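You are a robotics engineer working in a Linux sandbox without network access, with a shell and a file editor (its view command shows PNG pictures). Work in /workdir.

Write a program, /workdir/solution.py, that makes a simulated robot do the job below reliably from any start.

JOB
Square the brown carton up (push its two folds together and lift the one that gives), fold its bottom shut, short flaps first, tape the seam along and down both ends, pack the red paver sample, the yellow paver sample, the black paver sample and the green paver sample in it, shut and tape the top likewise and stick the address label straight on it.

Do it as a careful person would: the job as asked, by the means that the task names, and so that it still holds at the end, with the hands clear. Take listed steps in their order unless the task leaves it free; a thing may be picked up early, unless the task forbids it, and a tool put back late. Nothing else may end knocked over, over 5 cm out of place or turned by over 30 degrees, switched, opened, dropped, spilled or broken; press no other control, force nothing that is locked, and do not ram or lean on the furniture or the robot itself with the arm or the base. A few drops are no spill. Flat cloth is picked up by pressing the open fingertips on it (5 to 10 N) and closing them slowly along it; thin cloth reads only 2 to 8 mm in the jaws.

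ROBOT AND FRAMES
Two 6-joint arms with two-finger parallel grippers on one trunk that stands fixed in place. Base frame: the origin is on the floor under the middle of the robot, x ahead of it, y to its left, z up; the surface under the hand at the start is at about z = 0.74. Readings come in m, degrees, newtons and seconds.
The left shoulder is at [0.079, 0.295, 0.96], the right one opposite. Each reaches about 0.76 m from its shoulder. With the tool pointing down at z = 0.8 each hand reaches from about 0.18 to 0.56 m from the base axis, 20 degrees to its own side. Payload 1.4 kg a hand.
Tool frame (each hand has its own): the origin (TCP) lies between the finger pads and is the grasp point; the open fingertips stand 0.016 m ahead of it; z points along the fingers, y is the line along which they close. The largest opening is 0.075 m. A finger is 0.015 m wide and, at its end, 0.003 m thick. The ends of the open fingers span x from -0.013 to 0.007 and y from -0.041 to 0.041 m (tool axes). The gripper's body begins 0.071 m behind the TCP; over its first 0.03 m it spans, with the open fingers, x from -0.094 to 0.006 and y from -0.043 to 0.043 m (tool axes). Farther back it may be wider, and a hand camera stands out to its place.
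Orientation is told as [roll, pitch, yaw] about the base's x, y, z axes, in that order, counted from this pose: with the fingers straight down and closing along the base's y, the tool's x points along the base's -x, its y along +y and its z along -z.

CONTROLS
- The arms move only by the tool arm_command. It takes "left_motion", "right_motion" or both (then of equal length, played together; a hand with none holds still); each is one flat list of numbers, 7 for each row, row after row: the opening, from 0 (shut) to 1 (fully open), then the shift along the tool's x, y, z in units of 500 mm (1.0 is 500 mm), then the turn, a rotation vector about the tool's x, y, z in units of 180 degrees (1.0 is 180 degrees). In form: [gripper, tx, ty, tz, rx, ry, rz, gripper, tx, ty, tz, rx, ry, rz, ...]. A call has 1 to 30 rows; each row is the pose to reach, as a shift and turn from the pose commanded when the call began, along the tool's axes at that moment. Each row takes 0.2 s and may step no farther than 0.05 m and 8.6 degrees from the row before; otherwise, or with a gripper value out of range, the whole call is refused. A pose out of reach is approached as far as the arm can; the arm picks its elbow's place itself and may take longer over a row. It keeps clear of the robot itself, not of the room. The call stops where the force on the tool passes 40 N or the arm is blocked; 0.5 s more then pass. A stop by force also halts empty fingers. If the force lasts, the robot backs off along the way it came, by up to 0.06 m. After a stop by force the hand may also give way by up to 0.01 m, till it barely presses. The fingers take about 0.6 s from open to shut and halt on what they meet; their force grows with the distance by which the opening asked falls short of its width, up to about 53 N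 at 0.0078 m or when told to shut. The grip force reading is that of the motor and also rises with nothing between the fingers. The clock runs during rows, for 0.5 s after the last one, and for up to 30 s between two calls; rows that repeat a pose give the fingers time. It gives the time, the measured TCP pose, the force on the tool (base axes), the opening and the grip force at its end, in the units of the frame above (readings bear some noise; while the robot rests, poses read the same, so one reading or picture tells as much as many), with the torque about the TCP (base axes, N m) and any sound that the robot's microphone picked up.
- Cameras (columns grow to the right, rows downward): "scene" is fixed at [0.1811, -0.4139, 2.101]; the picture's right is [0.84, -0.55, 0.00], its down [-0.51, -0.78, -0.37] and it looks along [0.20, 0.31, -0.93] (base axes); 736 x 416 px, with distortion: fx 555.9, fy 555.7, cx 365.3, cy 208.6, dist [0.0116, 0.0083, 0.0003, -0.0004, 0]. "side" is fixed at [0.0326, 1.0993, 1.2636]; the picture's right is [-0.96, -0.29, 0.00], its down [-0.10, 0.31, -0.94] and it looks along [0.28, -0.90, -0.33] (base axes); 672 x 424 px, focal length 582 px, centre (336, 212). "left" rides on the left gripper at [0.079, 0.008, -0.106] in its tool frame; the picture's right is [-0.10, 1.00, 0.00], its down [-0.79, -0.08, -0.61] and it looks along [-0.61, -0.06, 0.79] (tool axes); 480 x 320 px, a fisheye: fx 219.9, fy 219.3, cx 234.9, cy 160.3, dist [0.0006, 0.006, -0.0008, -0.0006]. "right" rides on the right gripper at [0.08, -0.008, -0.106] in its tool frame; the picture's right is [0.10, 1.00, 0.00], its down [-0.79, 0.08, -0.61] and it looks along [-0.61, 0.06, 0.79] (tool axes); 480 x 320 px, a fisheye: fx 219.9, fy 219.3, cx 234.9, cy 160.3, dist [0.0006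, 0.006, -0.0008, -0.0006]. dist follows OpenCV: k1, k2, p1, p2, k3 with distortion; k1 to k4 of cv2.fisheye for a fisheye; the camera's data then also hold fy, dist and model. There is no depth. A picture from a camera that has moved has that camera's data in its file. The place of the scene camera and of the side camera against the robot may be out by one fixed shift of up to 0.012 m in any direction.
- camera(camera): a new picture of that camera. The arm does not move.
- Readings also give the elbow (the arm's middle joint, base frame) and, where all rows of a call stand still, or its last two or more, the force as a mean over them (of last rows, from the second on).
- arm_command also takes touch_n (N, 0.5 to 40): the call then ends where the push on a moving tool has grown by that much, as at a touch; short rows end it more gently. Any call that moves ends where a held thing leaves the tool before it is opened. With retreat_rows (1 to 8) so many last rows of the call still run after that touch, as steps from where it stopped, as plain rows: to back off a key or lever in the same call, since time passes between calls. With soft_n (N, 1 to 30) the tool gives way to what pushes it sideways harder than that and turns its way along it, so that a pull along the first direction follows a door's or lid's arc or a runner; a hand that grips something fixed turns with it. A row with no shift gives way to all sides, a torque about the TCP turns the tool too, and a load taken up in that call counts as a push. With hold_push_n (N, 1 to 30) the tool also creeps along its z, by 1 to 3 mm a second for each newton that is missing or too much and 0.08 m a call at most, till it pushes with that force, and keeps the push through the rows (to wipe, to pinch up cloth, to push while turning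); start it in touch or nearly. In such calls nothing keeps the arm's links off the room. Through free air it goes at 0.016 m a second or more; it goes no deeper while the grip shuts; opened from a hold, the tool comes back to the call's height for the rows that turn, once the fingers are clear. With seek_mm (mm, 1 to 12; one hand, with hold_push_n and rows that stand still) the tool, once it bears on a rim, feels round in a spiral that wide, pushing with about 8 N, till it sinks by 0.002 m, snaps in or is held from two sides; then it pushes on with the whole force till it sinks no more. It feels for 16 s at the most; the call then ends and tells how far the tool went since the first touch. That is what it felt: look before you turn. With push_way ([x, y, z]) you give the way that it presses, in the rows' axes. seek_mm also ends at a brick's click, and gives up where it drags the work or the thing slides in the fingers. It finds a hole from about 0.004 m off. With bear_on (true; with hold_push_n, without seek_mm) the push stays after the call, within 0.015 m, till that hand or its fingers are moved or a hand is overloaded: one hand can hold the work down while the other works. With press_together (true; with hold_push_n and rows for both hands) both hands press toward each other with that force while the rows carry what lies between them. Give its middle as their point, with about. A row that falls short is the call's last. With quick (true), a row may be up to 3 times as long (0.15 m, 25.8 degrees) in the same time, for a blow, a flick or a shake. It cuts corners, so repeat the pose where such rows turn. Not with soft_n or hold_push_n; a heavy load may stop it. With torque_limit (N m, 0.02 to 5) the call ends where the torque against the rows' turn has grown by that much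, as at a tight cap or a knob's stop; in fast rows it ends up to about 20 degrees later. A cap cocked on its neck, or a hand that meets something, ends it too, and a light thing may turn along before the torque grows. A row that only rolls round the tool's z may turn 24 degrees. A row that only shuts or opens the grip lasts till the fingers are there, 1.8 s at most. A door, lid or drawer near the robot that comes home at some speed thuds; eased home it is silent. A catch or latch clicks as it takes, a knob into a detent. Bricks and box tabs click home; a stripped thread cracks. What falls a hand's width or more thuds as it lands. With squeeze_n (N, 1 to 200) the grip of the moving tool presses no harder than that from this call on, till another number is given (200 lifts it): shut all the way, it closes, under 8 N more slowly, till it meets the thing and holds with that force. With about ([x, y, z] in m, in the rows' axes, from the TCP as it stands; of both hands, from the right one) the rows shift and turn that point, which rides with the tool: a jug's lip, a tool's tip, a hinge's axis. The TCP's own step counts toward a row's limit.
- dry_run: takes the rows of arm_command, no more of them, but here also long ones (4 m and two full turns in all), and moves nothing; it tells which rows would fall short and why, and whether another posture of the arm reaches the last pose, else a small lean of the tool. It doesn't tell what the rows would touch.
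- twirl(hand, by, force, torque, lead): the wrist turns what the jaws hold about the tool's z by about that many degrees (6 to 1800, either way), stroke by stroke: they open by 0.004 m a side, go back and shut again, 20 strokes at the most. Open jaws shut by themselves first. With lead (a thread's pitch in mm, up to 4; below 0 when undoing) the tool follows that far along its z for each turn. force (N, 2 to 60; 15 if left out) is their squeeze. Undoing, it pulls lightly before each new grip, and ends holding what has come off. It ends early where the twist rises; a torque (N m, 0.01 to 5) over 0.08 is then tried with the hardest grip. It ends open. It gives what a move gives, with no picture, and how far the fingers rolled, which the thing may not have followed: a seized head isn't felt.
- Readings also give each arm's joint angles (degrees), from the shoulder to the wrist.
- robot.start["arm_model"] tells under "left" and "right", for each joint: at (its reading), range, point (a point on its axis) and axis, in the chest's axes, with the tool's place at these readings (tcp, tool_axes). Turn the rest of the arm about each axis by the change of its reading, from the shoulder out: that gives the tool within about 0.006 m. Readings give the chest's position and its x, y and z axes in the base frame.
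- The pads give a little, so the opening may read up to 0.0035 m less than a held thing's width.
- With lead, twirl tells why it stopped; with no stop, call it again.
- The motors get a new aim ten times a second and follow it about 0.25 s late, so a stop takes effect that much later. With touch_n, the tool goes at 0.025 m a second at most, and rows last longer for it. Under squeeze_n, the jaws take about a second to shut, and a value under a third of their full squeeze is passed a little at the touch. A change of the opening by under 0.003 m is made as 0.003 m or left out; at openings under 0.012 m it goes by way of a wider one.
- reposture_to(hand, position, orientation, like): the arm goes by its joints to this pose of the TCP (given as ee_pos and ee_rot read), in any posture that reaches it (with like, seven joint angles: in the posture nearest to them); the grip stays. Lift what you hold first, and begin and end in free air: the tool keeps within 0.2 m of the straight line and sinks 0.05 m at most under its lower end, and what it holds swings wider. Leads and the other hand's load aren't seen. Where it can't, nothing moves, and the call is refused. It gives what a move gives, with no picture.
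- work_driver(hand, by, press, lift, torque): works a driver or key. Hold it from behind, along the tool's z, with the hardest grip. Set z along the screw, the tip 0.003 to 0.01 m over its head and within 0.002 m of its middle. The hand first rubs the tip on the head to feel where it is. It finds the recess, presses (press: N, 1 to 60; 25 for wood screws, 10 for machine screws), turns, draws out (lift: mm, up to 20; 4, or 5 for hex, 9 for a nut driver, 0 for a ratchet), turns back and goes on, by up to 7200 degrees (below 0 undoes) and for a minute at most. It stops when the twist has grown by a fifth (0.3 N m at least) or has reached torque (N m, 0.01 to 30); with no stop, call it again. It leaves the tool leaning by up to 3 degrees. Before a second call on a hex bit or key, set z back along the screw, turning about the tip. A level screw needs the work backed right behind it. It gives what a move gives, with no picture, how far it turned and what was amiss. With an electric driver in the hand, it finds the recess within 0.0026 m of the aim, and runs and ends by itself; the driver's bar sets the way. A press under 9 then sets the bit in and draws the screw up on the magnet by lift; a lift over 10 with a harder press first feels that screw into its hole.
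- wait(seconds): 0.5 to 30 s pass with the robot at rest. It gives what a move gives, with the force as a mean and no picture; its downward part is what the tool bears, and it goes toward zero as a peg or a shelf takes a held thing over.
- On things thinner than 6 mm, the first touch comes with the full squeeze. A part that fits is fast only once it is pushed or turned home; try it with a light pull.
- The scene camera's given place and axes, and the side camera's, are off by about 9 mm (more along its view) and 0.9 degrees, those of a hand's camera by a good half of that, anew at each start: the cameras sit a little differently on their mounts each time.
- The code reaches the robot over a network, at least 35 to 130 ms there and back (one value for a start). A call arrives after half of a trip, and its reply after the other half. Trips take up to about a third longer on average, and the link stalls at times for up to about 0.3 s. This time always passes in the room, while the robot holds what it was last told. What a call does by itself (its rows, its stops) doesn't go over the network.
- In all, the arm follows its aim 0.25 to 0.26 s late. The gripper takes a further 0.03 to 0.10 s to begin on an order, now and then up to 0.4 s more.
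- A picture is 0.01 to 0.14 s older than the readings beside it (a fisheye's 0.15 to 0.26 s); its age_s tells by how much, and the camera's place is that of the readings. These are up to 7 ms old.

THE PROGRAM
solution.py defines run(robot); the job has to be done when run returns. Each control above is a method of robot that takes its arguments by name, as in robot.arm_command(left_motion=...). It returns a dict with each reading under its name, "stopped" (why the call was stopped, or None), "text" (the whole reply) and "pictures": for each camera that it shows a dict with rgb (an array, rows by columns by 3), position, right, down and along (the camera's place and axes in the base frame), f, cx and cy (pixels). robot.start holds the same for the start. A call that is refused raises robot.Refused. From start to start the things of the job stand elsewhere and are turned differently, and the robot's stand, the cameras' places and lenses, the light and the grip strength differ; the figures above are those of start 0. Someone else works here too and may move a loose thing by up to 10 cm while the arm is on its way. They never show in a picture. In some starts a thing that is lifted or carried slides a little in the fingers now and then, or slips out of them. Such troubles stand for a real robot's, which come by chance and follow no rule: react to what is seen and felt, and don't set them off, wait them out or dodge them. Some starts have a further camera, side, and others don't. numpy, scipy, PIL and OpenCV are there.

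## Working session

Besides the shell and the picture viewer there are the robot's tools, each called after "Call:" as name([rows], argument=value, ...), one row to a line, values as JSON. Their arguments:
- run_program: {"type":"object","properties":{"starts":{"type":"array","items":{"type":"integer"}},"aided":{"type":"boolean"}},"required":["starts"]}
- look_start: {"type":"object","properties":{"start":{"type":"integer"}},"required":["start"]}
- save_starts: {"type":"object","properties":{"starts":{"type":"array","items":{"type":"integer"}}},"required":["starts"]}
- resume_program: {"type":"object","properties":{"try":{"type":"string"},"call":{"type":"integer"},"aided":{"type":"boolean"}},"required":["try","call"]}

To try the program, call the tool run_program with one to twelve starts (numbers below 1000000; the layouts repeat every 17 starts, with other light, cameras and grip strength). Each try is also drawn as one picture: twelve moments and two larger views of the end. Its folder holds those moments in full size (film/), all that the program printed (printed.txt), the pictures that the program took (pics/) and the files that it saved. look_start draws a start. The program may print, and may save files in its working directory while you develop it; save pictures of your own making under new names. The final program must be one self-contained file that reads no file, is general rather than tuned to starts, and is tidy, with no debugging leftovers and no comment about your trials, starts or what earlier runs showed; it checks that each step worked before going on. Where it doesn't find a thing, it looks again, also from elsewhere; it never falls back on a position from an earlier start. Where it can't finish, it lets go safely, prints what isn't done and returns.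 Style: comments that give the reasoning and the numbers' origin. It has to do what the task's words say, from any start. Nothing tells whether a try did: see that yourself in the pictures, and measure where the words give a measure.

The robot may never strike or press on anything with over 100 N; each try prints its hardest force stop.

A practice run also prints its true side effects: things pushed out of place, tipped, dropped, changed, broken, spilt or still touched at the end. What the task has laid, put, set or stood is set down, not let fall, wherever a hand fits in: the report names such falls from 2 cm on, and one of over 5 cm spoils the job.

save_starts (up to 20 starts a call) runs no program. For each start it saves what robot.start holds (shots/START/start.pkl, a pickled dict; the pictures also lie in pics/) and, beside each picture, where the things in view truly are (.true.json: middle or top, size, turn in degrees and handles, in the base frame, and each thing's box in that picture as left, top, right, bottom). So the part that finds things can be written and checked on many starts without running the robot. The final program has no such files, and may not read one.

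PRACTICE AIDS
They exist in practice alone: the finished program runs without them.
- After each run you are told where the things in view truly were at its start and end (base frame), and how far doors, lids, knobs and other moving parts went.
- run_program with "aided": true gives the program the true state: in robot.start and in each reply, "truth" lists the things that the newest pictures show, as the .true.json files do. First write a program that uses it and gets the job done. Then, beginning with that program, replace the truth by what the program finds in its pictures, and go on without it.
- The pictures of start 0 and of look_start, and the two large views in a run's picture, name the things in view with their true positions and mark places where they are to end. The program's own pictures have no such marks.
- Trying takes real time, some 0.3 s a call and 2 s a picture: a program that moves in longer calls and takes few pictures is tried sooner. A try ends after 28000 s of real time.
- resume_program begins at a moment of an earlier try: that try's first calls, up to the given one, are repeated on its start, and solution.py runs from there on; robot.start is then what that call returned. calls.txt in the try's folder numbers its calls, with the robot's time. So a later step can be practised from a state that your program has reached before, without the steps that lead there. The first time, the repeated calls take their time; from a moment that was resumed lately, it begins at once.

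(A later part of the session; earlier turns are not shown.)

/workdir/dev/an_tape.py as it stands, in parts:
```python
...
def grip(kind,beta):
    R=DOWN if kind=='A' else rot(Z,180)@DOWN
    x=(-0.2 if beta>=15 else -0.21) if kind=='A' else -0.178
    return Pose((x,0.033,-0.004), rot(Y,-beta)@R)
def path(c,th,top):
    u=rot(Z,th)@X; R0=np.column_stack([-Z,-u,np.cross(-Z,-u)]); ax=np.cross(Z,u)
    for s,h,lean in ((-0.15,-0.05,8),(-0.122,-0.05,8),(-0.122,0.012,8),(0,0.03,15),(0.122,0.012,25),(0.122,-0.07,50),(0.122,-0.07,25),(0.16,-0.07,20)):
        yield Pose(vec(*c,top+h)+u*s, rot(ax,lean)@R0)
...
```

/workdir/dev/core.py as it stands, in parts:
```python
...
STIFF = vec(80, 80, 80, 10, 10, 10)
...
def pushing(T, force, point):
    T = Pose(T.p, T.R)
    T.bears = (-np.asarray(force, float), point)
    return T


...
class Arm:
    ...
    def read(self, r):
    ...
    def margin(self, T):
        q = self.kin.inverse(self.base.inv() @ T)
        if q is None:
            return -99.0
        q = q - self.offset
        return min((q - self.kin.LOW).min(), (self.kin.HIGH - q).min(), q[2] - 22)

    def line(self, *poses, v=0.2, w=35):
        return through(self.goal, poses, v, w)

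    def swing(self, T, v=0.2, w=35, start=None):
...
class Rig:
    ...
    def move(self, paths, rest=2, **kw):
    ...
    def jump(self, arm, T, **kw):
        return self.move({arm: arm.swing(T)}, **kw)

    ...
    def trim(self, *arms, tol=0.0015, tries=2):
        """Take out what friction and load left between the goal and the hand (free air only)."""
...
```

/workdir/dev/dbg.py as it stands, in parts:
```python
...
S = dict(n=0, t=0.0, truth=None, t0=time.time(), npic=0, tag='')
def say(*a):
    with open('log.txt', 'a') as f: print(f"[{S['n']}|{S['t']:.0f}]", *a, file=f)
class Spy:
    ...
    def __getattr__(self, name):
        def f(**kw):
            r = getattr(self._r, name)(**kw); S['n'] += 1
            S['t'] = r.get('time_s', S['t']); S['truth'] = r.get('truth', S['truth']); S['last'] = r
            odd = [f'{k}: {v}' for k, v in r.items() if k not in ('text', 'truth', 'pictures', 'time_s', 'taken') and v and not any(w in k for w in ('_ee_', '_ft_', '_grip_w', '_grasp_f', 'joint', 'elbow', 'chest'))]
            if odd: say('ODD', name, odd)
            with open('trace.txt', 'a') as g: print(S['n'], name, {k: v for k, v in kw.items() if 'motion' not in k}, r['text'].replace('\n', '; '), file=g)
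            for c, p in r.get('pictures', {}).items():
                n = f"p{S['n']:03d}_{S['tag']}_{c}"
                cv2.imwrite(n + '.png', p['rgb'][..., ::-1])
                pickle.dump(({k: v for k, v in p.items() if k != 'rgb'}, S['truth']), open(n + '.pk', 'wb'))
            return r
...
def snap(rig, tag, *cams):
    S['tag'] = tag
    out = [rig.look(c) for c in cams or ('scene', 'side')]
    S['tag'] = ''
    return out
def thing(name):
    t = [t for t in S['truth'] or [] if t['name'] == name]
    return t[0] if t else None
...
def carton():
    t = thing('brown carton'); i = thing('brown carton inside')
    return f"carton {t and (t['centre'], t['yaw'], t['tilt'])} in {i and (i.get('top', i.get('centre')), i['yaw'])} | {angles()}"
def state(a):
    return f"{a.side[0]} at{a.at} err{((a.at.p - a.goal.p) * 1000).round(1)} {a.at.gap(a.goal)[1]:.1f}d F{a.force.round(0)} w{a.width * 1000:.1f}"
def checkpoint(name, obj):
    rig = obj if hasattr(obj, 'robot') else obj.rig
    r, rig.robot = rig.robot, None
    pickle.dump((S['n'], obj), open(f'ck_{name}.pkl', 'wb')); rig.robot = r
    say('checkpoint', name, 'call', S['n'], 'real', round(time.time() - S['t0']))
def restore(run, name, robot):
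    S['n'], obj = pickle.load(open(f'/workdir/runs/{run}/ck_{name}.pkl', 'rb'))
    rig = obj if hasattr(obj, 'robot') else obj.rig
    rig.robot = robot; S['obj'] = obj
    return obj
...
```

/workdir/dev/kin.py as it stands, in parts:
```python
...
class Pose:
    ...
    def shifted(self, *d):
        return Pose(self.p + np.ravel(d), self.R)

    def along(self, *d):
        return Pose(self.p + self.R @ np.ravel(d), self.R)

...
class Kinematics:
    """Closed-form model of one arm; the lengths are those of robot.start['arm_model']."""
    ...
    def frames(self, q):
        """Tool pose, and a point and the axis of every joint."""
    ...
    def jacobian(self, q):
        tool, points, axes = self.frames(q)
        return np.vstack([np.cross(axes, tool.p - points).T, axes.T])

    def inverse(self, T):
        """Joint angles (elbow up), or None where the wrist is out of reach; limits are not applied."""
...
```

View /workdir/v/a.png

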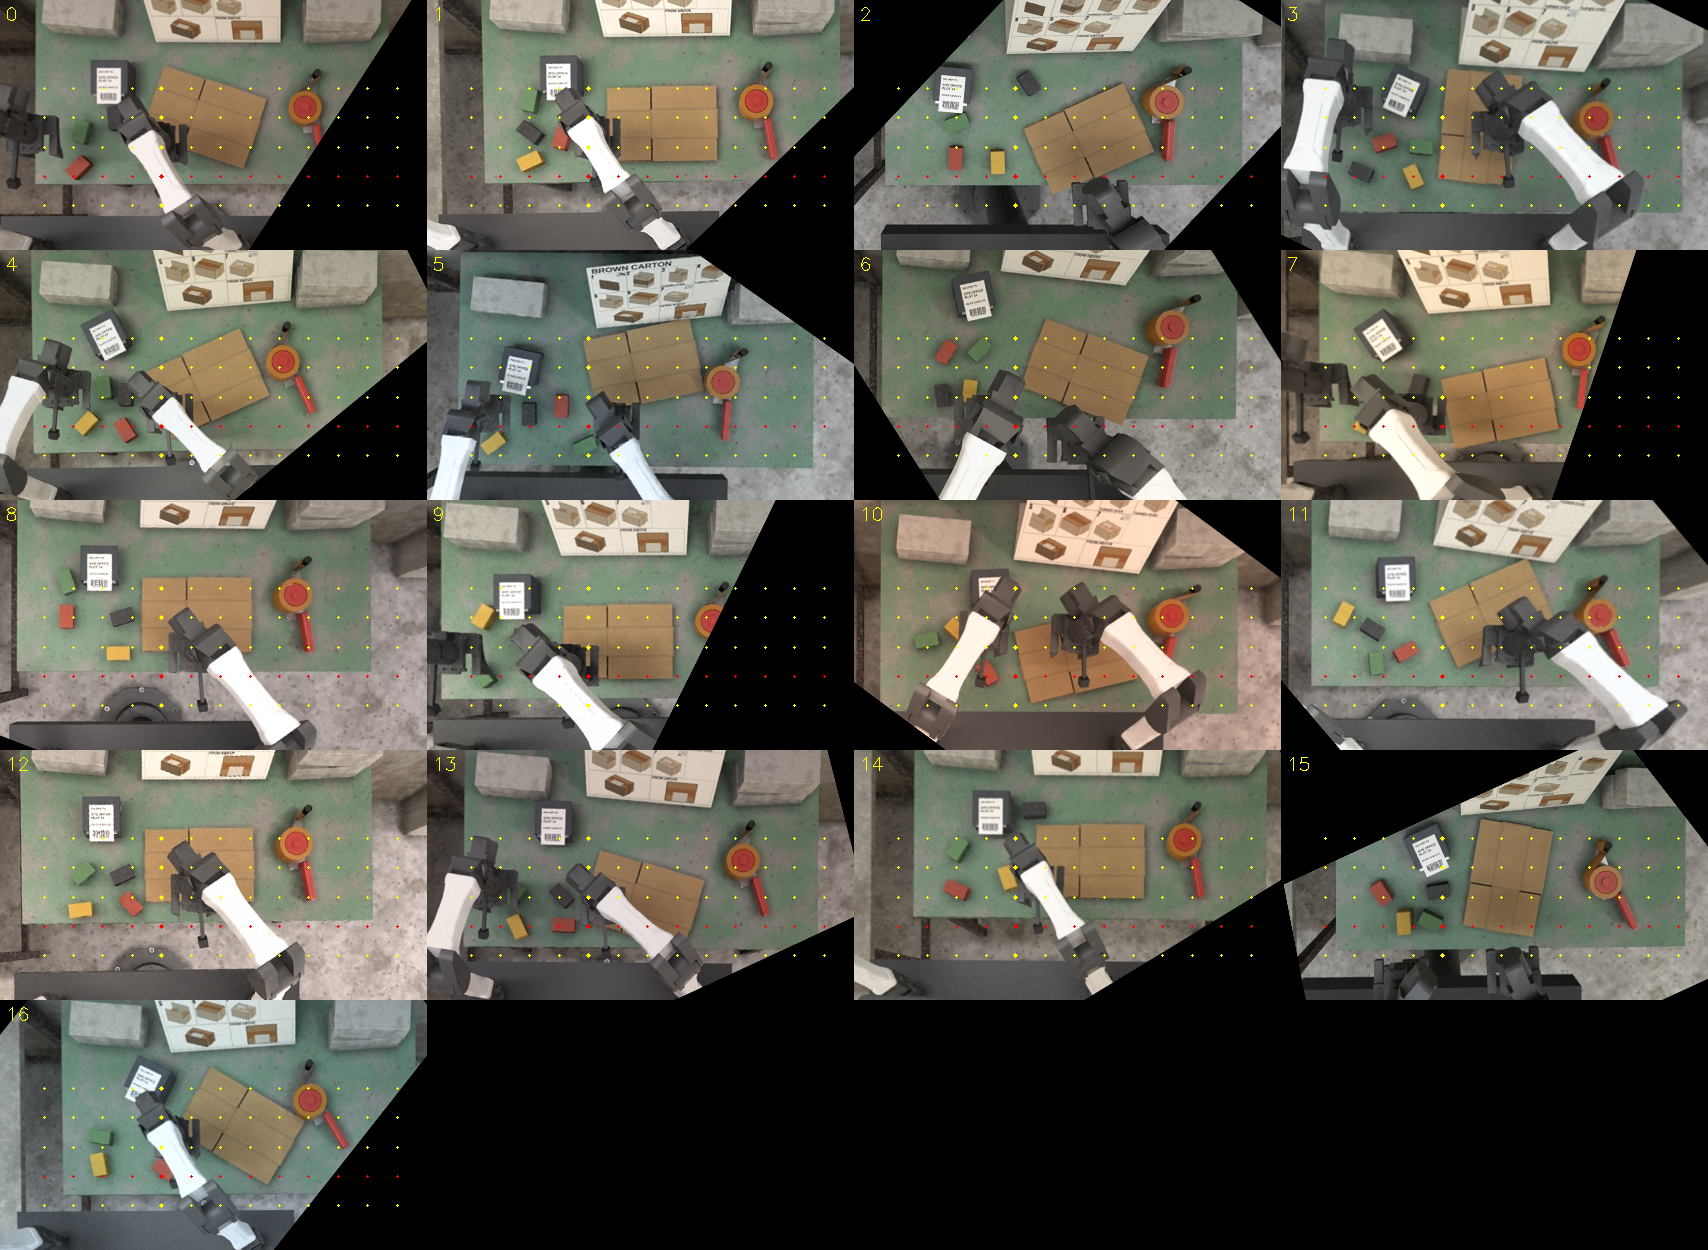

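```bash
cd /workdir
cat > dev/shape.py <<'E'
from core import *


def hand_balls(width):
    """The hand as balls (x, y, z, radius) in its tool frame."""
    h = width / 2
    finger = [(-0.003, 0.002, 0.012, 0.004), (-0.004, 0.003, -0.005, 0.006), (-0.002, 0.007, -0.03, 0.007), (-0.025, 0.007, -0.03, 0.007),
              (-0.004, 0.013, -0.06, 0.011), (-0.04, 0.012, -0.055, 0.011), (-0.08, 0.013, -0.07, 0.011)]
    balls = [(x, s * (h + y), z, r) for x, y, z, r in finger for s in (-1, 1)]
    balls += [(x, y, -0.086, 0.015) for x in (-0.009, -0.044, -0.079) for y in (-0.03, 0, 0.03)]
    balls += [(-0.044, 0, -0.125, 0.033), (-0.044, 0, -0.166, 0.042), (0.083, 0, -0.112, 0.02), (0.05, 0, -0.115, 0.01), (0.02, 0, -0.115, 0.012)]
    return np.array(balls)


def placed(T, balls):
    return np.c_[T @ balls[:, :3], balls[:, 3]]


def arm_balls(kin, T, width):
    q = kin.inverse(T)
    if q is None:
        return placed(T, hand_balls(width))
    P = kin.frames(q)[1]
    links = [(*(a + t * (b - a)), 0.042) for a, b in ((P[1], P[2]), (P[2], P[3])) for t in np.linspace(0.15, 1, 6)]
    return np.r_[placed(T, hand_balls(width)), links]


GUN_BALLS = np.array([(0, 0, z, 0.013) for z in (-0.014, 0.014)] + [(-0.105 + 0.03 * np.cos(a), 0.06 + 0.03 * np.sin(a), 0, 0.03) for a in np.arange(8) * np.pi / 4]
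                     + [(x, 0.033, 0, 0.018) for x in np.linspace(-0.28, -0.17, 5)] + [(-0.04, 0.018, z, 0.018) for z in (-0.012, 0.012)])


def between(a, b):
    return (np.linalg.norm(a[:, None, :3] - b[:, :3], axis=-1) - a[:, None, 3] - b[:, 3]).min()


def from_block(balls, T, half):
    d = np.abs(T.inv() @ balls[:, :3]) - half
    return np.linalg.norm(np.maximum(d, 0), axis=1) + np.minimum(d.max(1), 0) - balls[:, 3]


def aim(azimuth, dip, roll=0.0):
    """Tool axes with the fingers pointing toward azimuth, dip degrees below the level; at roll 0 they close level and the camera is below."""
    return rot(Z, azimuth) @ rot(Y, dip - 90) @ DOWN @ rot(Z, roll)


TIP = vec(-0.003, 0, 0.014)


def tip_at(p, R):
    return Pose(np.asarray(p) - R @ TIP, R)
E
cat > dev/an_p.py <<'E'
import sys; sys.path.insert(0,'/workdir/dev')
from shape import *
import itertools
np.set_printoptions(precision=3,suppress=True)
KL,KR=Kinematics('left'),Kinematics('right')
def compliance(K,T,u):
    J=K.jacobian(K.inverse(T)); P=T.R@TIP
    tau=J.T@np.r_[u,np.cross(P,u)]
    return (tau**2/STIFF).sum()*1000, tau*30
for psi in (-90,-75,-60):
  for c in ((0.42,-0.1),(0.45,-0.13)):
    F=Pose((*c,0.74),rot(Z,psi)); print(psi,c)
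    for K,s,az0,u in ((KL,-0.11,psi,F.R[:,0]),(KR,0.26,psi+180,-F.R[:,0])):
        res=[]
        for az,dip,roll in itertools.product(range(-90,91,15),(35,45,55,65,75),range(-90,91,30)):
            R=aim(az0+az,dip,roll); T=tip_at(F@vec(s,0,0.002),R)
            m=K.margin(T)
            if m<8: continue
            low=(lambda b:(b[:,2]-b[:,3])[14:].min())(placed(T,hand_balls(0)))
            if low<0.785: continue
            cp,tau=compliance(K,T,u); res.append((round(cp,2),az,dip,roll,int(m),round(low,3),tau.round(0)))
        res.sort(key=lambda r:r[0])
        for r in res[:2]+[r for r in res if r[3]==0 and r[1]==0][:1]: print('   ',K.s,r)
E
python dev/an_p.py | sed 's/np.float64//g'
```

```text
-90 (0.42, -0.1)
    -1.0 ((4.38), 0, 55, -90, 56, (0.792), array([11., -3., -5., -3., -4.,  1.]))
    -1.0 ((4.42), 15, 55, -90, 62, (0.792), array([11., -3., -5., -3., -3.,  1.]))
    -1.0 ((6.59), 0, 65, 0, 61, (0.8), array([11., -4., -7., -4., -4.,  0.]))
    1.0 ((4.5), 45, 55, -90, 8, (0.792), array([11.,  2.,  4.,  2., -4., -1.]))
    1.0 ((4.77), 0, 55, 90, 30, (0.792), array([11.,  2.,  4.,  2., -4.,  1.]))
    1.0 ((5.23), 0, 75, 0, 17, (0.821), array([11.,  1.,  2.,  1., -5., -0.]))
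-90 (0.45, -0.13)
    -1.0 ((4.7), 0, 55, -90, 54, (0.792), array([12., -3., -5., -3., -3.,  1.]))
    -1.0 ((4.77), 15, 55, -90, 62, (0.792), array([12., -3., -5., -3., -3.,  1.]))
    -1.0 ((6.86), 0, 65, 0, 53, (0.8), array([12., -4., -6., -4., -4.,  0.]))
    1.0 ((5.12), 0, 55, 90, 19, (0.792), array([12.,  3.,  4.,  3., -4.,  1.]))
    1.0 ((5.17), -15, 55, 90, 35, (0.792), array([12.,  3.,  5.,  3., -4.,  1.]))
    1.0 ((5.65), 0, 75, 0, 13, (0.821), array([12.,  2.,  3.,  2., -5., -0.]))
-75 (0.42, -0.1)
    -1.0 ((4.84), -15, 55, -90, 57, (0.792), array([ 7., -4., -8., -4., -3.,  1.]))
    -1.0 ((4.89), 0, 55, -90, 63, (0.792), array([ 7., -4., -8., -4., -2.,  1.]))
    -1.0 ((7.58), 0, 65, 0, 71, (0.8), array([  7.,  -5., -10.,  -6.,  -3.,   0.]))
    1.0 ((5.58), 90, 75, 90, 13, (0.816), array([12.,  2.,  3.,  2., -5.,  0.]))
    1.0 ((5.6), -15, 55, 90, 18, (0.792), array([12.,  4.,  5.,  4., -4.,  1.]))
-75 (0.45, -0.13)
    -1.0 ((5.0), -15, 55, -90, 57, (0.792), array([ 8., -5., -8., -5., -2.,  1.]))
    -1.0 ((5.08), 0, 55, -90, 63, (0.792), array([ 8., -5., -8., -5., -2.,  1.]))
    -1.0 ((7.62), 0, 65, 0, 66, (0.8), array([  8.,  -5., -10.,  -6.,  -3.,   0.]))
    1.0 ((5.94), 90, 75, 90, 10, (0.816), array([13.,  2.,  3.,  2., -5., -0.]))
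    1.0 ((6.04), -30, 55, 90, 23, (0.792), array([13.,  4.,  5.,  4., -3.,  1.]))
-60 (0.42, -0.1)
    -1.0 ((5.95), -30, 55, -90, 58, (0.792), array([  3.,  -6., -11.,  -6.,  -1.,   1.]))
    -1.0 ((6.0), -45, 55, -90, 54, (0.792), array([  3.,  -6., -10.,  -6.,  -2.,   1.]))
    -1.0 ((8.67), 0, 65, 0, 64, (0.8), array([  3.,  -6., -12.,  -7.,  -1.,   0.]))
    1.0 ((6.53), -45, 55, 90, 19, (0.792), array([12.,  5.,  6.,  5., -3.,  1.]))
    1.0 ((6.93), -90, 75, -60, 27, (0.818), array([12.,  3.,  6.,  4., -5.,  1.]))
-60 (0.45, -0.13)
    -1.0 ((5.92), -45, 55, -90, 54, (0.792), array([ 4., -6., -9., -6., -1.,  1.]))
    -1.0 ((5.93), -30, 55, -90, 58, (0.792), array([  4.,  -6., -10.,  -6.,  -1.,   1.]))
    -1.0 ((8.51), 0, 65, 0, 72, (0.8), array([  4.,  -6., -12.,  -7.,  -1.,   0.]))
    1.0 ((7.01), -60, 55, 90, 20, (0.792), array([13.,  5.,  6.,  5., -3.,  1.]))
    1.0 ((7.29), -90, 75, -60, 24, (0.818), array([13.,  4.,  6.,  4., -5.,  1.]))
```

```bash
cd /workdir; python - <<'E'
s=open('dev/dbg.py').read()
s=s.replace("and v and not any(w in k for w in (","and v and not any(w in k for w in ('mean force', ")
s+='''
def wall():
    t = [t['now'] if 'back wall' not in t['name'] else 180 - t['now'] for t in S['truth'] if 'wall' in t['name'] and 'now' in t]
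    c = thing('brown carton')
    return t and round(t[0], 1), c and (c['centre'], c['yaw'], c['tilt'])
'''
open('dev/dbg.py','w').write(s)
E
cat > solution.py <<'E'
import sys
sys.path.insert(0, '/workdir/dev')
from shape import *
from dbg import *
@guarded
def run(robot):
    rig = restore('006_start9', 'cal', robot); L, R = rig.arms
    G = Pose((0.434, -0.426, 0.769), rot(Z, 10)).along(0.150, -0.053, 0)
    A = Pose((-0.21, 0.033, -0.004), DOWN)
    R.opening = 0.7
    rig.jump(R, (G @ A).shifted(0, 0, 0.1)); rig.go(R, G @ A, v=0.1)
    rig.grip(R, 0, rows=5); R.load = (0.4, A.inv() @ vec(-0.12, 0.045, 0))
    G2 = Pose((0.44, -0.53, 0.769), rot(Z, 50)).along(0.105, -0.06, 0)
    rig.go(R, (G @ A).shifted(0, 0, 0.025), (G2 @ A).shifted(0, 0, 0.025), G2 @ A, v=0.1)
    say('gun', R.at @ A.inv())
    R.load = (0, 0 * Z); rig.grip(R, 0.7); rig.go(R, R.goal.shifted(0, 0, 0.09))
    # slide
    F0, F = Pose((0.41, -0.025, 0.74), rot(Z, -90)), Pose((0.42, -0.10, 0.74), rot(Z, -75))
    H = Pose((0.085, 0, 0.012 + 0.015), rot(Z, 90) @ DOWN); R.opening = 1
    rig.jump(R, (F0 @ H).shifted(0, 0, 0.06)); rig.go(R, F0 @ H, v=0.08)
    rig.go(R, pushing(F0 @ H, -6 * Z, TIP)); say(state(R))
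    rig.go(R, pushing(F @ H, -6 * Z, TIP), v=0.06); say(state(R))
    rig.go(R, F @ H, (F @ H).shifted(0, 0, 0.1)); snap(rig, 'slid', 'scene'); say(carton())
    checkpoint('slid', rig)
    t = thing('brown carton'); F = Pose((*t['centre'][:2], 0.74), rot(Z, t['yaw'])); psi = t['yaw']; u = F.R[:, 0]
    RL, RR = aim(psi, 52, -90), aim(psi + 180, 55, 90)
    L.opening = R.opening = 0
    l = lambda s, h, f=0: pushing(tip_at(F @ vec(-0.11 + s, 0, h), RL), f * u - (3 if f else 0) * Z, TIP)
    r = lambda s, h, f=0: pushing(tip_at(F @ vec(0.26 + s, 0, h), RR), -f * u, TIP)
    rig.move({L: L.swing(l(-0.025, 0.12)), R: R.swing(r(0.025, 0.12))})
    rig.move({L: L.line(l(-0.025, 0.002), v=0.1), R: R.line(r(0.025, 0.004), v=0.1)}); say(state(L), state(R))
    tip = lambda a: (F.inv() @ (a.at @ TIP) * 1000).round(1)
    for h in (0.002, 0.005, 0.008, 0.011):
        rig.move({L: L.line(l(-0.004, 0.002), l(-0.004, 0.002, 3), v=0.04), R: R.line(r(0.004, h), r(0.004, h, 3), v=0.04)}); say('h', h, tip(L), tip(R), L.force, R.force)
        for f, up in ((14, 0), (14, 0.012), (20, 0.012)):
            rig.move({L: L.line(l(-0.004, 0.002, f), v=0.04), R: R.line(r(0.004, h + up, f), v=0.04)})
            snap(rig, 'pop', 'right'); say(f, up, tip(L), tip(R), L.force, R.force, round(L.at.gap(L.goal)[1], 1), round(R.at.gap(R.goal)[1], 1), wall())
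        rig.move({L: L.line(l(-0.004, 0.002, 1), l(-0.015, 0.002), v=0.04), R: R.line(r(0.004, h, 1), r(0.015, h), v=0.04)})
E
```

```text
(no output)
```

Call:
resume_program(try="006_start9", call=32, aided=true)

```text
start 9: the program ran to its end; ended at 73 s after 12 calls; force stops 0; side effects: none; picture: runs/011_start9/film.png
truly, at the start (base frame, m): brown carton middle [0.41, -0.025, 0.742], turned -90.0 degrees; paver sample middle [0.312, 0.151, 0.757], turned -53.0 degrees; brown carton inside top [0.368, -0.025, 0.818], turned -90.0 degrees; paver sample middle [0.493, 0.338, 0.757], turned -121.0 degrees; paver sample middle [0.422, 0.204, 0.757], turned -15.0 degrees; paver sample middle [0.299, 0.344, 0.757], turned 126.0 degrees; address label middle [0.53, 0.22, 0.815], turned -90.0 degrees; brown carton left bottom flap middle [0.328, 0.01, 0.748], turned to 0.0 degrees (shut 90.0, open 0.0); brown carton front bottom flap middle [0.324, -0.025, 0.742], turned to 0.0 degrees (shut 90.0, open 0.0); brown carton back bottom flap middle [0.324, -0.175, 0.751], turned to 0.0 degrees (shut 90.0, open 0.0); brown carton left wall middle [0.41, 0.01, 0.748], turned to 2.0 degrees (shut 90.0, open 0.0); brown carton back wall middle [0.41, -0.175, 0.751], turned to 178.0 degrees (shut 90.0, open 0.0); brown carton left top flap middle [0.492, 0.01, 0.748], turned to 0.0 degrees (shut 90.0, open 0.0); brown carton front top flap middle [0.496, -0.025, 0.742], turned to 0.0 degrees (shut 90.0, open 0.0); label feeder middle [0.556, 0.22, 0.777], turned -90.0 degrees; brown carton back top flap middle [0.496, -0.175, 0.751], turned to 0.0 degrees (shut 90.0, open 0.0)
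truly, at the end (base frame, m): brown carton middle [0.416, -0.096, 0.742], turned -76.0 degrees; paver sample middle [0.312, 0.151, 0.757], turned -53.0 degrees; brown carton inside top [0.375, -0.106, 0.818], turned -76.0 degrees; paver sample middle [0.493, 0.338, 0.757], turned -121.0 degrees; paver sample middle [0.422, 0.204, 0.757], turned -15.0 degrees; paver sample middle [0.299, 0.344, 0.757], turned 126.0 degrees; address label middle [0.53, 0.22, 0.815], turned -90.0 degrees; brown carton back wall middle [0.452, -0.241, 0.751], turned to 178.0 degrees (shut 90.0, open 0.0); brown carton back bottom flap middle [0.368, -0.262, 0.751], turned to 0.0 degrees (shut 90.0, open 0.0); brown carton back top flap middle [0.536, -0.22, 0.751], turned to 0.0 degrees (shut 90.0, open 0.0); brown carton left wall middle [0.408, -0.062, 0.748], turned to 2.0 degrees (shut 90.0, open 0.0); brown carton front bottom flap middle [0.332, -0.117, 0.742], turned to 0.0 degrees (shut 90.0, open 0.0); brown carton front top flap middle [0.5, -0.075, 0.742], turned to 0.0 degrees (shut 90.0, open 0.0); brown carton left bottom flap middle [0.328, -0.082, 0.748], turned to 0.0 degrees (shut 90.0, open 0.0); brown carton left top flap middle [0.488, -0.042, 0.748], turned to 0.0 degrees (shut 90.0, open 0.0); leaflet middle [0.799, -0.12, 0.873], turned -90.0 degrees
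truly, parts that move: brown carton left bottom flap turns from 90 (shut) to 0 (open) degrees: 0 at the start, 0 to 0 on the way, 0 at the end; brown carton front bottom flap turns from 90 (shut) to 0 (open) degrees: 0 at the start, 0 to 0 on the way, 0 at the end; brown carton back bottom flap turns from 90 (shut) to 0 (open) degrees: 0 at the start, 0 to 0 on the way, 0 at the end; brown carton left wall turns from 90 (shut) to 0 (open) degrees: 2 at the start, 2 to 2 on the way, 2 at the end; brown carton back wall turns from 90 (shut) to 0 (open) degrees: 178 at the start, 178 to 178 on the way, 178 at the end; brown carton left top flap turns from 90 (shut) to 0 (open) degrees: 0 at the start, 0 to 0 on the way, 0 at the end; brown carton front top flap turns from 90 (shut) to 0 (open) degrees: 0 at the start, 0 to 0 on the way, 0 at the end; brown carton back top flap turns from 90 (shut) to 0 (open) degrees: 0 at the start, 0 to 0 on the way, 0 at the end
^^
  File "/workdir/dev/core.py", line 108, in swing
    raise Failed('the %s hand cannot reach %s' % (self.side, T))
core.Failed: the right hand cannot reach (0.4840 -0.3811 0.8715 | 35.0 -0.0 14.0)
```

```bash
cd /workdir; r=$(ls -d runs/* | tail -1); cat $r/log.txt
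```

```text
[36|58] gun (0.5551 -0.4893 0.7733 | -179.1 -0.2 -129.6)
[41|69] r at(0.4089 -0.1070 0.7660 | 0.3 -0.3 0.8) err[-1.1  3.  -1. ] 0.9d F[-3. -1.  5.] w74.7
[42|71] r at(0.4364 -0.1788 0.7659 | 0.4 1.1 14.8) err[-5.6  3.3 -1.1] 1.2d F[1. 1. 5.] w74.7
[44|73] carton ([0.416, -0.096, 0.742], -76.0, 0) in ([0.375, -0.106, 0.818], -76.0) | bw=178 lw=2 rw=2 Kbf=0 fbf=0 rbf=-0 Ktf=0 ftf=0 rtf=-0
[44|73] checkpoint slid call 44 real 37
[44|73] Traceback (most recent call last):
  File "/workdir/dev/dbg.py", line 51, in run
    try: f(Spy(robot))
         ~^^^^^^^^^^^^
  File "solution.py", line 30, in run
    rig.move({L: L.swing(l(-0.025, 0.12)), R: R.swing(r(0.025, 0.12))})
                                              ~~~~~~~^^^^^^^^^^^^^^^^
  File "/workdir/dev/core.py", line 108, in swing
    raise Failed('the %s hand cannot reach %s' % (self.side, T))
core.Failed: the right hand cannot reach (0.4840 -0.3811 0.8715 | 35.0 -0.0 14.0)

[44|73] checkpoint crash call 44 real 37
[44|73] end real 37
```

```bash
cd /workdir
python - <<'E'
s=open('solution.py').read()
a=s.index("    G = Pose((0.434"); b=s.index("    t = thing('brown carton')")
s=s[:a]+s[b:]
s=s.replace("restore('006_start9', 'cal', robot)","restore('011_start9', 'slid', robot)")
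s=s.replace("R.swing(r(0.025, 0.12))","R.swing(r(0.02, 0.045))")
s=s.replace("t = thing('brown carton');","t = dict(centre=(0.416, -0.096), yaw=-76.0);")
open('solution.py','w').write(s)
E
```

```text
(no output)
```

Call:
resume_program(try="011_start9", call=44, aided=true)

```text
start 9: the program ran to its end; ended at 122 s after 34 calls; force stops 1, the hardest at 40 N; side effects: none; picture: runs/012_start9/film.png
truly, at the start (base frame, m): brown carton middle [0.41, -0.025, 0.742], turned -90.0 degrees; paver sample middle [0.312, 0.151, 0.757], turned -53.0 degrees; brown carton inside top [0.368, -0.025, 0.818], turned -90.0 degrees; paver sample middle [0.493, 0.338, 0.757], turned -121.0 degrees; paver sample middle [0.422, 0.204, 0.757], turned -15.0 degrees; paver sample middle [0.299, 0.344, 0.757], turned 126.0 degrees; address label middle [0.53, 0.22, 0.815], turned -90.0 degrees; brown carton left bottom flap middle [0.328, 0.01, 0.748], turned to 0.0 degrees (shut 90.0, open 0.0); brown carton front bottom flap middle [0.324, -0.025, 0.742], turned to 0.0 degrees (shut 90.0, open 0.0); brown carton back bottom flap middle [0.324, -0.175, 0.751], turned to 0.0 degrees (shut 90.0, open 0.0); brown carton left wall middle [0.41, 0.01, 0.748], turned to 2.0 degrees (shut 90.0, open 0.0); brown carton back wall middle [0.41, -0.175, 0.751], turned to 178.0 degrees (shut 90.0, open 0.0); brown carton left top flap middle [0.492, 0.01, 0.748], turned to 0.0 degrees (shut 90.0, open 0.0); brown carton front top flap middle [0.496, -0.025, 0.742], turned to 0.0 degrees (shut 90.0, open 0.0); label feeder middle [0.556, 0.22, 0.777], turned -90.0 degrees; brown carton back top flap middle [0.496, -0.175, 0.751], turned to 0.0 degrees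 (shut 90.0, open 0.0)
truly, at the end (base frame, m): brown carton middle [0.42, -0.09, 0.742], turned -73.0 degrees; paver sample middle [0.312, 0.151, 0.757], turned -53.0 degrees; brown carton inside top [0.38, -0.103, 0.818], turned -73.0 degrees; paver sample middle [0.493, 0.338, 0.757], turned -121.0 degrees; paver sample middle [0.422, 0.204, 0.757], turned -15.0 degrees; paver sample middle [0.299, 0.344, 0.757], turned 126.0 degrees; address label middle [0.53, 0.22, 0.815], turned -90.0 degrees; brown carton left wall middle [0.41, -0.057, 0.748], turned to 2.0 degrees (shut 90.0, open 0.0); brown carton right wall middle [0.475, -0.268, 0.744], turned to 2.0 degrees (shut 90.0, open 0.0); brown carton left bottom flap middle [0.331, -0.081, 0.748], turned to 0.0 degrees (shut 90.0, open 0.0); brown carton right bottom flap middle [0.396, -0.292, 0.744], turned to 0.0 degrees (shut 90.0, open 0.0); brown carton left top flap middle [0.489, -0.033, 0.748], turned to 0.0 degrees (shut 90.0, open 0.0); brown carton back wall middle [0.464, -0.234, 0.751], turned to 178.0 degrees (shut 90.0, open 0.0); brown carton front bottom flap middle [0.338, -0.116, 0.742], turned to 0.1 degrees (shut 90.0, open 0.0); brown carton back bottom flap middle [0.382, -0.259, 0.751], turned to 0.0 degrees (shut 90.0, open 0.0); brown carton front top flap middle [0.503, -0.065, 0.742], turned to 0.0 degrees (shut 90.0, open 0.0)
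truly, parts that move: brown carton left bottom flap turns from 90 (shut) to 0 (open) degrees: 0 at the start, 0 to 0 on the way, 0 at the end; brown carton front bottom flap turns from 90 (shut) to 0 (open) degrees: 0 at the start, 0 to 0.1 on the way, 0.1 at the end; brown carton back bottom flap turns from 90 (shut) to 0 (open) degrees: 0 at the start, 0 to 0 on the way, 0 at the end; brown carton left wall turns from 90 (shut) to 0 (open) degrees: 2 at the start, 2 to 2 on the way, 2 at the end; brown carton back wall turns from 90 (shut) to 0 (open) degrees: 178 at the start, 178 to 178 on the way, 178 at the end; brown carton left top flap turns from 90 (shut) to 0 (open) degrees: 0 at the start, 0 to 0 on the way, 0 at the end; brown carton front top flap turns from 90 (shut) to 0 (open) degrees: 0 at the start, 0 to 0 on the way, 0 at the end; brown carton back top flap turns from 90 (shut) to 0 (open) degrees: 0 at the start, 0 to 0 on the way, 0 at the end
```

```bash
cd /workdir; r=$(ls -d runs/* | tail -1); cat $r/log.txt
```

```text
[46|82] l at(0.3759 0.0410 0.7532 | -38.1 0.5 13.9) err[-2.5 -1.6  0.2] 0.5d F[-3. -1.  0.] w0.0 r at(0.5148 -0.3908 0.7535 | 30.4 -7.8 14.5) err[30.8 -9.8 -2. ] 9.1d F[-6.  2.  4.] w0.0
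[47|83] ODD arm_command ['stopped: stopped in row 5 (right hand): the force on the tool passed its limit at 40 N (the readings are from after the stop); the commanded pose is now the measured one', 'stops so far: 1, the hardest at 40 N', 'stopped in row 5 (right hand): the force on the tool passed its limit at 40 N (the readings are from after the stop); the commanded pose is now the measured one']
[47|83] h 0.002 [-114.6    2.     3.5] [270.9   3.9   4.1] [ 2.5 -1.9 -0.8] [-2.8  0.7  0.1]
[48|85] ODD arm_command ['stops so far: 1, the hardest at 40 N']
[49|85] 14 0 [-107.3    0.9    7. ] [259.3   3.7   3.6] [-2.5 10.1  0.7] [-6.9 -8.5  2.4] 2.2 1.1 (2.0, ([0.416, -0.095, 0.743], -76.0, 1))
[50|87] ODD arm_command ['stops so far: 1, the hardest at 40 N']
[51|87] 14 0.012 [-107.5    0.6    6.9] [259.6   6.9   4.1] [-1.9 10.3  0.5] [  9.3 -13.8  -0.7] 2.2 1.4 (2.0, ([0.417, -0.095, 0.743], -76.0, 1))
[52|88] ODD arm_command ['stops so far: 1, the hardest at 40 N']
[53|88] 20 0.012 [-105.8    0.1    8.4] [258.    8.4   3.7] [-5.7 16.8  1.7] [  6.  -17.2   2.2] 2.5 1.7 (2.0, ([0.417, -0.095, 0.743], -75.0, 1))
[54|91] ODD arm_command ['stops so far: 1, the hardest at 40 N']
[55|93] ODD arm_command ['stops so far: 1, the hardest at 40 N']
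[55|93] h 0.005 [-113.6   -1.1    2.7] [260.1   5.5   4.6] [-0.1  1.6  2.5] [ 1.4 -0.9 -0.6]
[56|95] ODD arm_command ['stops so far: 1, the hardest at 40 N']
[57|95] 14 0 [-109.2   -0.6    5.2] [257.8  10.3   4.5] [-2.3  9.1  1.5] [-2.1 -8.3  1. ] 1.2 1.6 (2.0, ([0.419, -0.092, 0.742], -75.0, 0))
[58|97] ODD arm_command ['stops so far: 1, the hardest at 40 N']
[59|97] 14 0.012 [-108.8   -0.5    5.4] [258.1  12.6   4.3] [-2.9 10.1  1.2] [ 2.8 -9.8 -0.1] 1.3 2.2 (2.0, ([0.42, -0.092, 0.742], -75.0, 0))
[60|98] ODD arm_command ['stops so far: 1, the hardest at 40 N']
[61|98] 20 0.012 [-107.    -1.4    7. ] [257.2  14.6   4.2] [-5.3 16.2  2.3] [  5.5 -15.3   0.3] 1.6 2.7 (2.0, ([0.419, -0.093, 0.743], -74.0, 0))
[62|101] ODD arm_command ['stops so far: 1, the hardest at 40 N']
[63|103] ODD arm_command ['stops so far: 1, the hardest at 40 N']
[63|103] h 0.008 [-114.    -1.7    2.6] [258.8   3.6   2.5] [-2.2  1.4  2.9] [ 4.3 -1.8 -1.2]
[64|105] ODD arm_command ['stops so far: 1, the hardest at 40 N']
[65|105] 14 0 [-111.4   -1.9    4.2] [255.6   4.    2.7] [-3.3 11.4  2.7] [  8.7 -14.    1.1] 0.6 0.9 (2.0, ([0.417, -0.091, 0.742], -75.0, 0))
[66|107] ODD arm_command ['stops so far: 1, the hardest at 40 N']
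[67|107] 14 0.012 [-109.6   -0.1    5.3] [257.1  10.3   3. ] [-2.2  8.8  1.6] [ 1.4 -9.  -2.3] 1.3 1.9 (2.0, ([0.42, -0.092, 0.742], -74.0, 0))
[68|108] ODD arm_command ['stops so far: 1, the hardest at 40 N']
[69|108] 20 0.012 [-107.6    0.5    6.6] [256.   11.7   3.3] [-4.2 15.3  1.3] [  1.6 -14.9  -0.7] 1.8 2.1 (2.0, ([0.421, -0.092, 0.742], -74.0, 0))
[70|111] ODD arm_command ['stops so far: 1, the hardest at 40 N']
[71|113] ODD arm_command ['stops so far: 1, the hardest at 40 N']
[71|113] h 0.011 [-114.6   -0.7    2.8] [258.9  -0.2   5.6] [-1.4  1.7  2.8] [-7.   1.5  0.2]
[72|115] ODD arm_command ['stops so far: 1, the hardest at 40 N']
[73|115] 14 0 [-108.9    1.6    5.9] [258.6  10.2   3.7] [-1.6  9.3  0.8] [ 4.9 -9.7 -0.5] 1.8 1.9 (2.0, ([0.424, -0.091, 0.743], -73.0, 0))
[74|117] ODD arm_command ['stops so far: 1, the hardest at 40 N']
[75|117] 14 0.012 [-108.5    1.7    6. ] [259.1  12.7   4.8] [-2.3  9.   0.7] [ 2.1 -9.3 -1.4] 1.9 2.4 (2.0, ([0.425, -0.092, 0.743], -73.0, 1))
[76|118] ODD arm_command ['stops so far: 1, the hardest at 40 N']
[77|118] 20 0.012 [-106.     0.     7.5] [258.5  16.8   3.3] [-5.3 14.2  0.7] [  9.5 -17.   -0.7] 2.2 3.4 (2.0, ([0.425, -0.093, 0.743], -72.0, 1))
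[78|122] ODD arm_command ['stops so far: 1, the hardest at 40 N']
[78|122] end real 156
```

```bash
cd /workdir; sed -i "s/for w in ('mean force', /for w in ('mean force', 'stops so far', 'stopped in', /" dev/dbg.py
cat > solution.py <<'E'
import sys
sys.path.insert(0, '/workdir/dev')
from shape import *
from dbg import *
@guarded
def run(robot):
    rig = restore('006_start9', 'cal', robot); L, R = rig.arms
    psi = -90; F = Pose((0.41, -0.025, 0.74), rot(Z, psi)); u = F.R[:, 0]
    RL, RR = aim(psi, 52, -90), aim(psi + 180, 55, 90)
    L.opening = R.opening = 0
    l = lambda s, h, f=0: pushing(tip_at(F @ vec(-0.11 + s, 0, h), RL), f * u - (3 + 0.1 * f if f else 0) * Z, TIP)
    r = lambda s, h, f=0: pushing(tip_at(F @ vec(0.26 + s, 0, h), RR), -f * u, TIP)
    rig.move({L: L.swing(l(-0.025, 0.12)), R: R.swing(r(0.02, 0.1))})
    rig.move({L: L.line(l(-0.025, 0.002), v=0.1), R: R.line(r(0.025, 0.006), v=0.1)}); say(state(L), state(R))
    tip = lambda a: (F.inv() @ (a.at @ TIP) * 1000).round(1)
    for dip, h in ((90, 0.003), (55, 0.006), (55, 0.009), (75, 0.003)):
        RR = aim(psi + 180, dip, 90)
        rig.go(R, r(0.015, h)); rig.trim(R); R.bias *= 0
        rig.move({L: L.line(l(-0.004, 0.002), l(-0.004, 0.002, 4), v=0.04), R: R.line(r(0.004, h), r(0.004, h, 4), v=0.04)}); say('h', dip, h, tip(L), tip(R), L.force, R.force)
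        for f, up in ((8, 0.015), (14, 0.015), (20, 0.015), (26, 0.015)):
            rig.move({L: L.line(l(-0.004, 0.002, f), v=0.04), R: R.line(r(0.004, h + up, f), v=0.04)})
            snap(rig, 'pop', 'right'); say(f, up, tip(L), tip(R), L.force, R.force, round(L.at.gap(L.goal)[1], 1), round(R.at.gap(R.goal)[1], 1), wall())
            if wall()[0] > 4: break
        rig.move({L: L.line(l(-0.004, 0.002, 1), l(-0.015, 0.002), v=0.04), R: R.line(r(0.004, h, 1), r(0.015, h), v=0.04)})
        snap(rig, 'pop', 'right'); say('rest', wall())
E
```

```text
(no output)
```

Call:
resume_program(try="006_start9", call=32, aided=true)

```text
start 9: the program ran to its end; ended at 122 s after 58 calls; force stops 1, the hardest at 40 N; side effects: sample carton left is still touched; sc label is still touched; picture: runs/013_start9/film.png
truly, at the start (base frame, m): brown carton middle [0.41, -0.025, 0.742], turned -90.0 degrees; paver sample middle [0.312, 0.151, 0.757], turned -53.0 degrees; brown carton inside top [0.368, -0.025, 0.818], turned -90.0 degrees; paver sample middle [0.493, 0.338, 0.757], turned -121.0 degrees; paver sample middle [0.422, 0.204, 0.757], turned -15.0 degrees; paver sample middle [0.299, 0.344, 0.757], turned 126.0 degrees; address label middle [0.53, 0.22, 0.815], turned -90.0 degrees; brown carton left bottom flap middle [0.328, 0.01, 0.748], turned to 0.0 degrees (shut 90.0, open 0.0); brown carton front bottom flap middle [0.324, -0.025, 0.742], turned to 0.0 degrees (shut 90.0, open 0.0); brown carton back bottom flap middle [0.324, -0.175, 0.751], turned to 0.0 degrees (shut 90.0, open 0.0); brown carton left wall middle [0.41, 0.01, 0.748], turned to 2.0 degrees (shut 90.0, open 0.0); brown carton back wall middle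 [0.41, -0.175, 0.751], turned to 178.0 degrees (shut 90.0, open 0.0); brown carton left top flap middle [0.492, 0.01, 0.748], turned to 0.0 degrees (shut 90.0, open 0.0); brown carton front top flap middle [0.496, -0.025, 0.742], turned to 0.0 degrees (shut 90.0, open 0.0); label feeder middle [0.556, 0.22, 0.777], turned -90.0 degrees; brown carton back top flap middle [0.496, -0.175, 0.751], turned to 0.0 degrees (shut 90.0, open 0.0)
truly, at the end (base frame, m): brown carton middle [0.41, 0.006, 0.742], turned -89.0 degrees; paver sample middle [0.312, 0.151, 0.757], turned -54.0 degrees; brown carton inside top [0.368, 0.006, 0.818], turned -89.0 degrees; paver sample middle [0.493, 0.338, 0.757], turned -121.0 degrees; paver sample middle [0.422, 0.204, 0.757], turned -15.0 degrees; paver sample middle [0.299, 0.344, 0.757], turned 126.0 degrees; address label middle [0.53, 0.22, 0.817], turned -90.0 degrees; brown carton left wall middle [0.409, 0.042, 0.748], turned to 2.0 degrees (shut 90.0, open 0.0); brown carton left bottom flap middle [0.327, 0.04, 0.748], turned to 0.0 degrees (shut 90.0, open 0.0); brown carton left top flap middle [0.492, 0.043, 0.748], turned to 0.0 degrees (shut 90.0, open 0.0); brown carton right wall middle [0.414, -0.179, 0.744], turned to 2.0 degrees (shut 90.0, open 0.0); red tape gun middle [0.434, -0.428, 0.769], turned 8.0 degrees; brown carton front bottom flap middle [0.324, 0.005, 0.742], turned to 0.0 degrees (shut 90.0, open 0.0); brown carton front top flap middle [0.496, 0.008, 0.742], turned to 0.0 degrees (shut 90.0, open 0.0); brown carton right bottom flap middle [0.331, -0.18, 0.744], turned to 0.0 degrees (shut 90.0, open 0.0); brown carton back wall middle [0.413, -0.143, 0.751], turned to 178.0 degrees (shut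 90.0, open 0.0)
truly, parts that move: brown carton left bottom flap turns from 90 (shut) to 0 (open) degrees: 0 at the start, 0 to 0 on the way, 0 at the end; brown carton front bottom flap turns from 90 (shut) to 0 (open) degrees: 0 at the start, 0 to 0 on the way, 0 at the end; brown carton back bottom flap turns from 90 (shut) to 0 (open) degrees: 0 at the start, 0 to 0 on the way, 0 at the end; brown carton left wall turns from 90 (shut) to 0 (open) degrees: 2 at the start, 2 to 2 on the way, 2 at the end; brown carton back wall turns from 90 (shut) to 0 (open) degrees: 178 at the start, 178 to 178 on the way, 178 at the end; brown carton left top flap turns from 90 (shut) to 0 (open) degrees: 0 at the start, 0 to 0 on the way, 0 at the end; brown carton front top flap turns from 90 (shut) to 0 (open) degrees: 0 at the start, 0 to 0 on the way, 0 at the end; brown carton back top flap turns from 90 (shut) to 0 (open) degrees: 0 at the start, 0 to 0 on the way, 0 at the end
```

```bash
cd /workdir; r=$(ls -d runs/* | tail -1); cat $r/log.txt
```

```text
[34|54] l at(0.4066 0.1151 0.7847 | -39.0 -0.0 0.1) err[-0.4 -3.5 31.6] 1.1d F[-14.   1.  17.] w0.0 r at(0.4068 -0.3161 0.7642 | 35.6 -0.7 0.7) err[-0.2  1.9  6.7] 1.2d F[-3.  2.  4.] w0.0
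[38|61] h 90 0.003 [-122.1    6.4   30.9] [248.7  -3.6   1.3] [-11.    8.9  21.8] [ 0.  -1.  -0.4]
[40|63] 8 0.015 [-121.2    6.    31.2] [230.   -3.3  17.2] [-13.7  12.3  22. ] [ 2.5 -1.1 -1.7] 3.1 7.4 (2.0, ([0.413, 0.0, 0.742], -91.0, 0))
[41|64] ODD arm_command ['stopped: stopped in row 5 (left hand): the force on the tool passed its limit at 40 N (the readings are from after the stop); the commanded pose is now the measured one']
[42|64] 14 0.015 [-108.9    1.9   25.3] [206.2  -4.4  20.2] [ 3.  -1.  -3.6] [ 0.1  0.9 -0.8] 0.0 0.0 (2.0, ([0.413, 0.0, 0.742], -91.0, 0))
[44|67] 20 0.015 [-61.8  -5.9  33.7] [176.7  -9.4  26.4] [-4.2  0.5  0.8] [ 0.  -1.3 -1.9] 11.4 19.1 (2.0, ([0.413, 0.0, 0.742], -91.0, 0))
[46|69] 26 0.015 [-46.1 -13.9  44. ] [149.4 -13.2  34.5] [-3.5  1.6  1.3] [ 0.2 -1.  -0.3] 15.4 25.4 (2.0, ([0.413, 0.0, 0.742], -91.0, 0))
[48|72] rest (2.0, ([0.412, 0.003, 0.742], -90.0, 0))
[52|79] h 55 0.006 [-110.3    8.1   11.3] [255.3   1.3  10. ] [0.9 0.3 1.2] [-1.3  0.4 -0.1]
[54|81] 8 0.015 [-101.5    3.1   14.6] [239.1 -10.9  29.5] [0.3 0.3 1.1] [ 2.3 -1.4 -1.1] 2.1 6.5 (2.0, ([0.412, 0.002, 0.742], -91.0, 0))
[56|83] 14 0.015 [-82.   -2.7  24. ] [217.5 -12.1  40.6] [-0.3  1.   1.5] [ 1.6 -0.9 -0.7] 6.6 11.6 (2.0, ([0.412, 0.002, 0.742], -91.0, 0))
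[58|84] 20 0.015 [-63.6  -7.7  33.5] [197.4 -14.3  53.9] [-2.4  0.9  0.7] [ 1.9 -2.1 -1. ] 10.8 16.8 (2.0, ([0.412, 0.002, 0.742], -91.0, 0))
[60|86] 26 0.015 [-46.4 -13.2  45.3] [177.4 -20.5  67.2] [-3.2  0.8  0.5] [ 2.5 -2.5  0.2] 15.5 22.5 (2.0, ([0.412, 0.002, 0.742], -91.0, 0))
[62|90] rest (2.0, ([0.412, 0.005, 0.742], -90.0, 0))
[66|96] h 55 0.009 [-111.     4.5   10. ] [255.7   0.8  11.4] [0.1 0.  1. ] [ 0.8 -0.1 -1. ]
[68|97] 8 0.015 [-102.2   -0.1   13.4] [238.8 -11.2  32.9] [-1.1  0.5  0.7] [ 2.3 -2.3 -1.1] 1.8 6.6 (2.0, ([0.413, -0.004, 0.742], -90.0, 0))
[70|99] 14 0.015 [-82.7  -4.2  22.4] [218.6 -10.4  43.7] [-2.4  0.6  1.2] [ 1.7 -1.6 -1.3] 6.4 11.3 (2.0, ([0.413, -0.004, 0.742], -90.0, 0))
[72|101] 20 0.015 [-63.9  -8.7  33.9] [198.2 -14.1  57.3] [-3.6  1.5  1. ] [ 2.4 -1.6  1.3] 10.9 16.6 (2.0, ([0.413, -0.004, 0.742], -90.0, 0))
[74|102] 26 0.015 [-45.8 -13.9  44.8] [177.9 -19.1  71.5] [-4.3  0.7  0.9] [ 2.7 -1.3  0.1] 15.6 22.3 (2.0, ([0.413, -0.004, 0.742], -90.0, 0))
[76|106] rest (2.0, ([0.411, 0.004, 0.742], -89.0, 0))
[80|112] h 75 0.003 [-110.6    6.7   10.5] [251.3  -2.    3.2] [ 0.8 -0.2  0.3] [ 0.4 -0.6 -0.9]
[82|114] 8 0.015 [-102.2    1.1   13.9] [234.8  -7.7  22.5] [ 0.2  0.6 -0.2] [-1.7 -1.2  0.1] 1.9 6.9 (2.0, ([0.412, 0.002, 0.742], -90.0, 0))
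[84|115] 14 0.015 [-83.6  -4.6  22.6] [208.7  -8.7  30.6] [-2.8  1.3  1. ] [ 2.  -1.1 -0.2] 6.1 12.7 (2.0, ([0.412, 0.002, 0.742], -90.0, 0))
[86|117] 20 0.015 [-63.7  -8.9  33.6] [183.5 -12.   40.8] [-3.9  1.1  1.6] [ 1.7 -0.6 -0.2] 11.1 18.6 (2.0, ([0.412, 0.002, 0.742], -90.0, 0))
[88|119] 26 0.015 [-47.  -14.4  44.6] [158.9 -17.2  52.8] [-3.6  1.6  0.5] [ 2.5 -2.1  0. ] 15.4 24.5 (2.0, ([0.412, 0.002, 0.742], -90.0, 0))
[90|122] rest (2.0, ([0.41, 0.006, 0.742], -89.0, 0))
[90|122] end real 111
```

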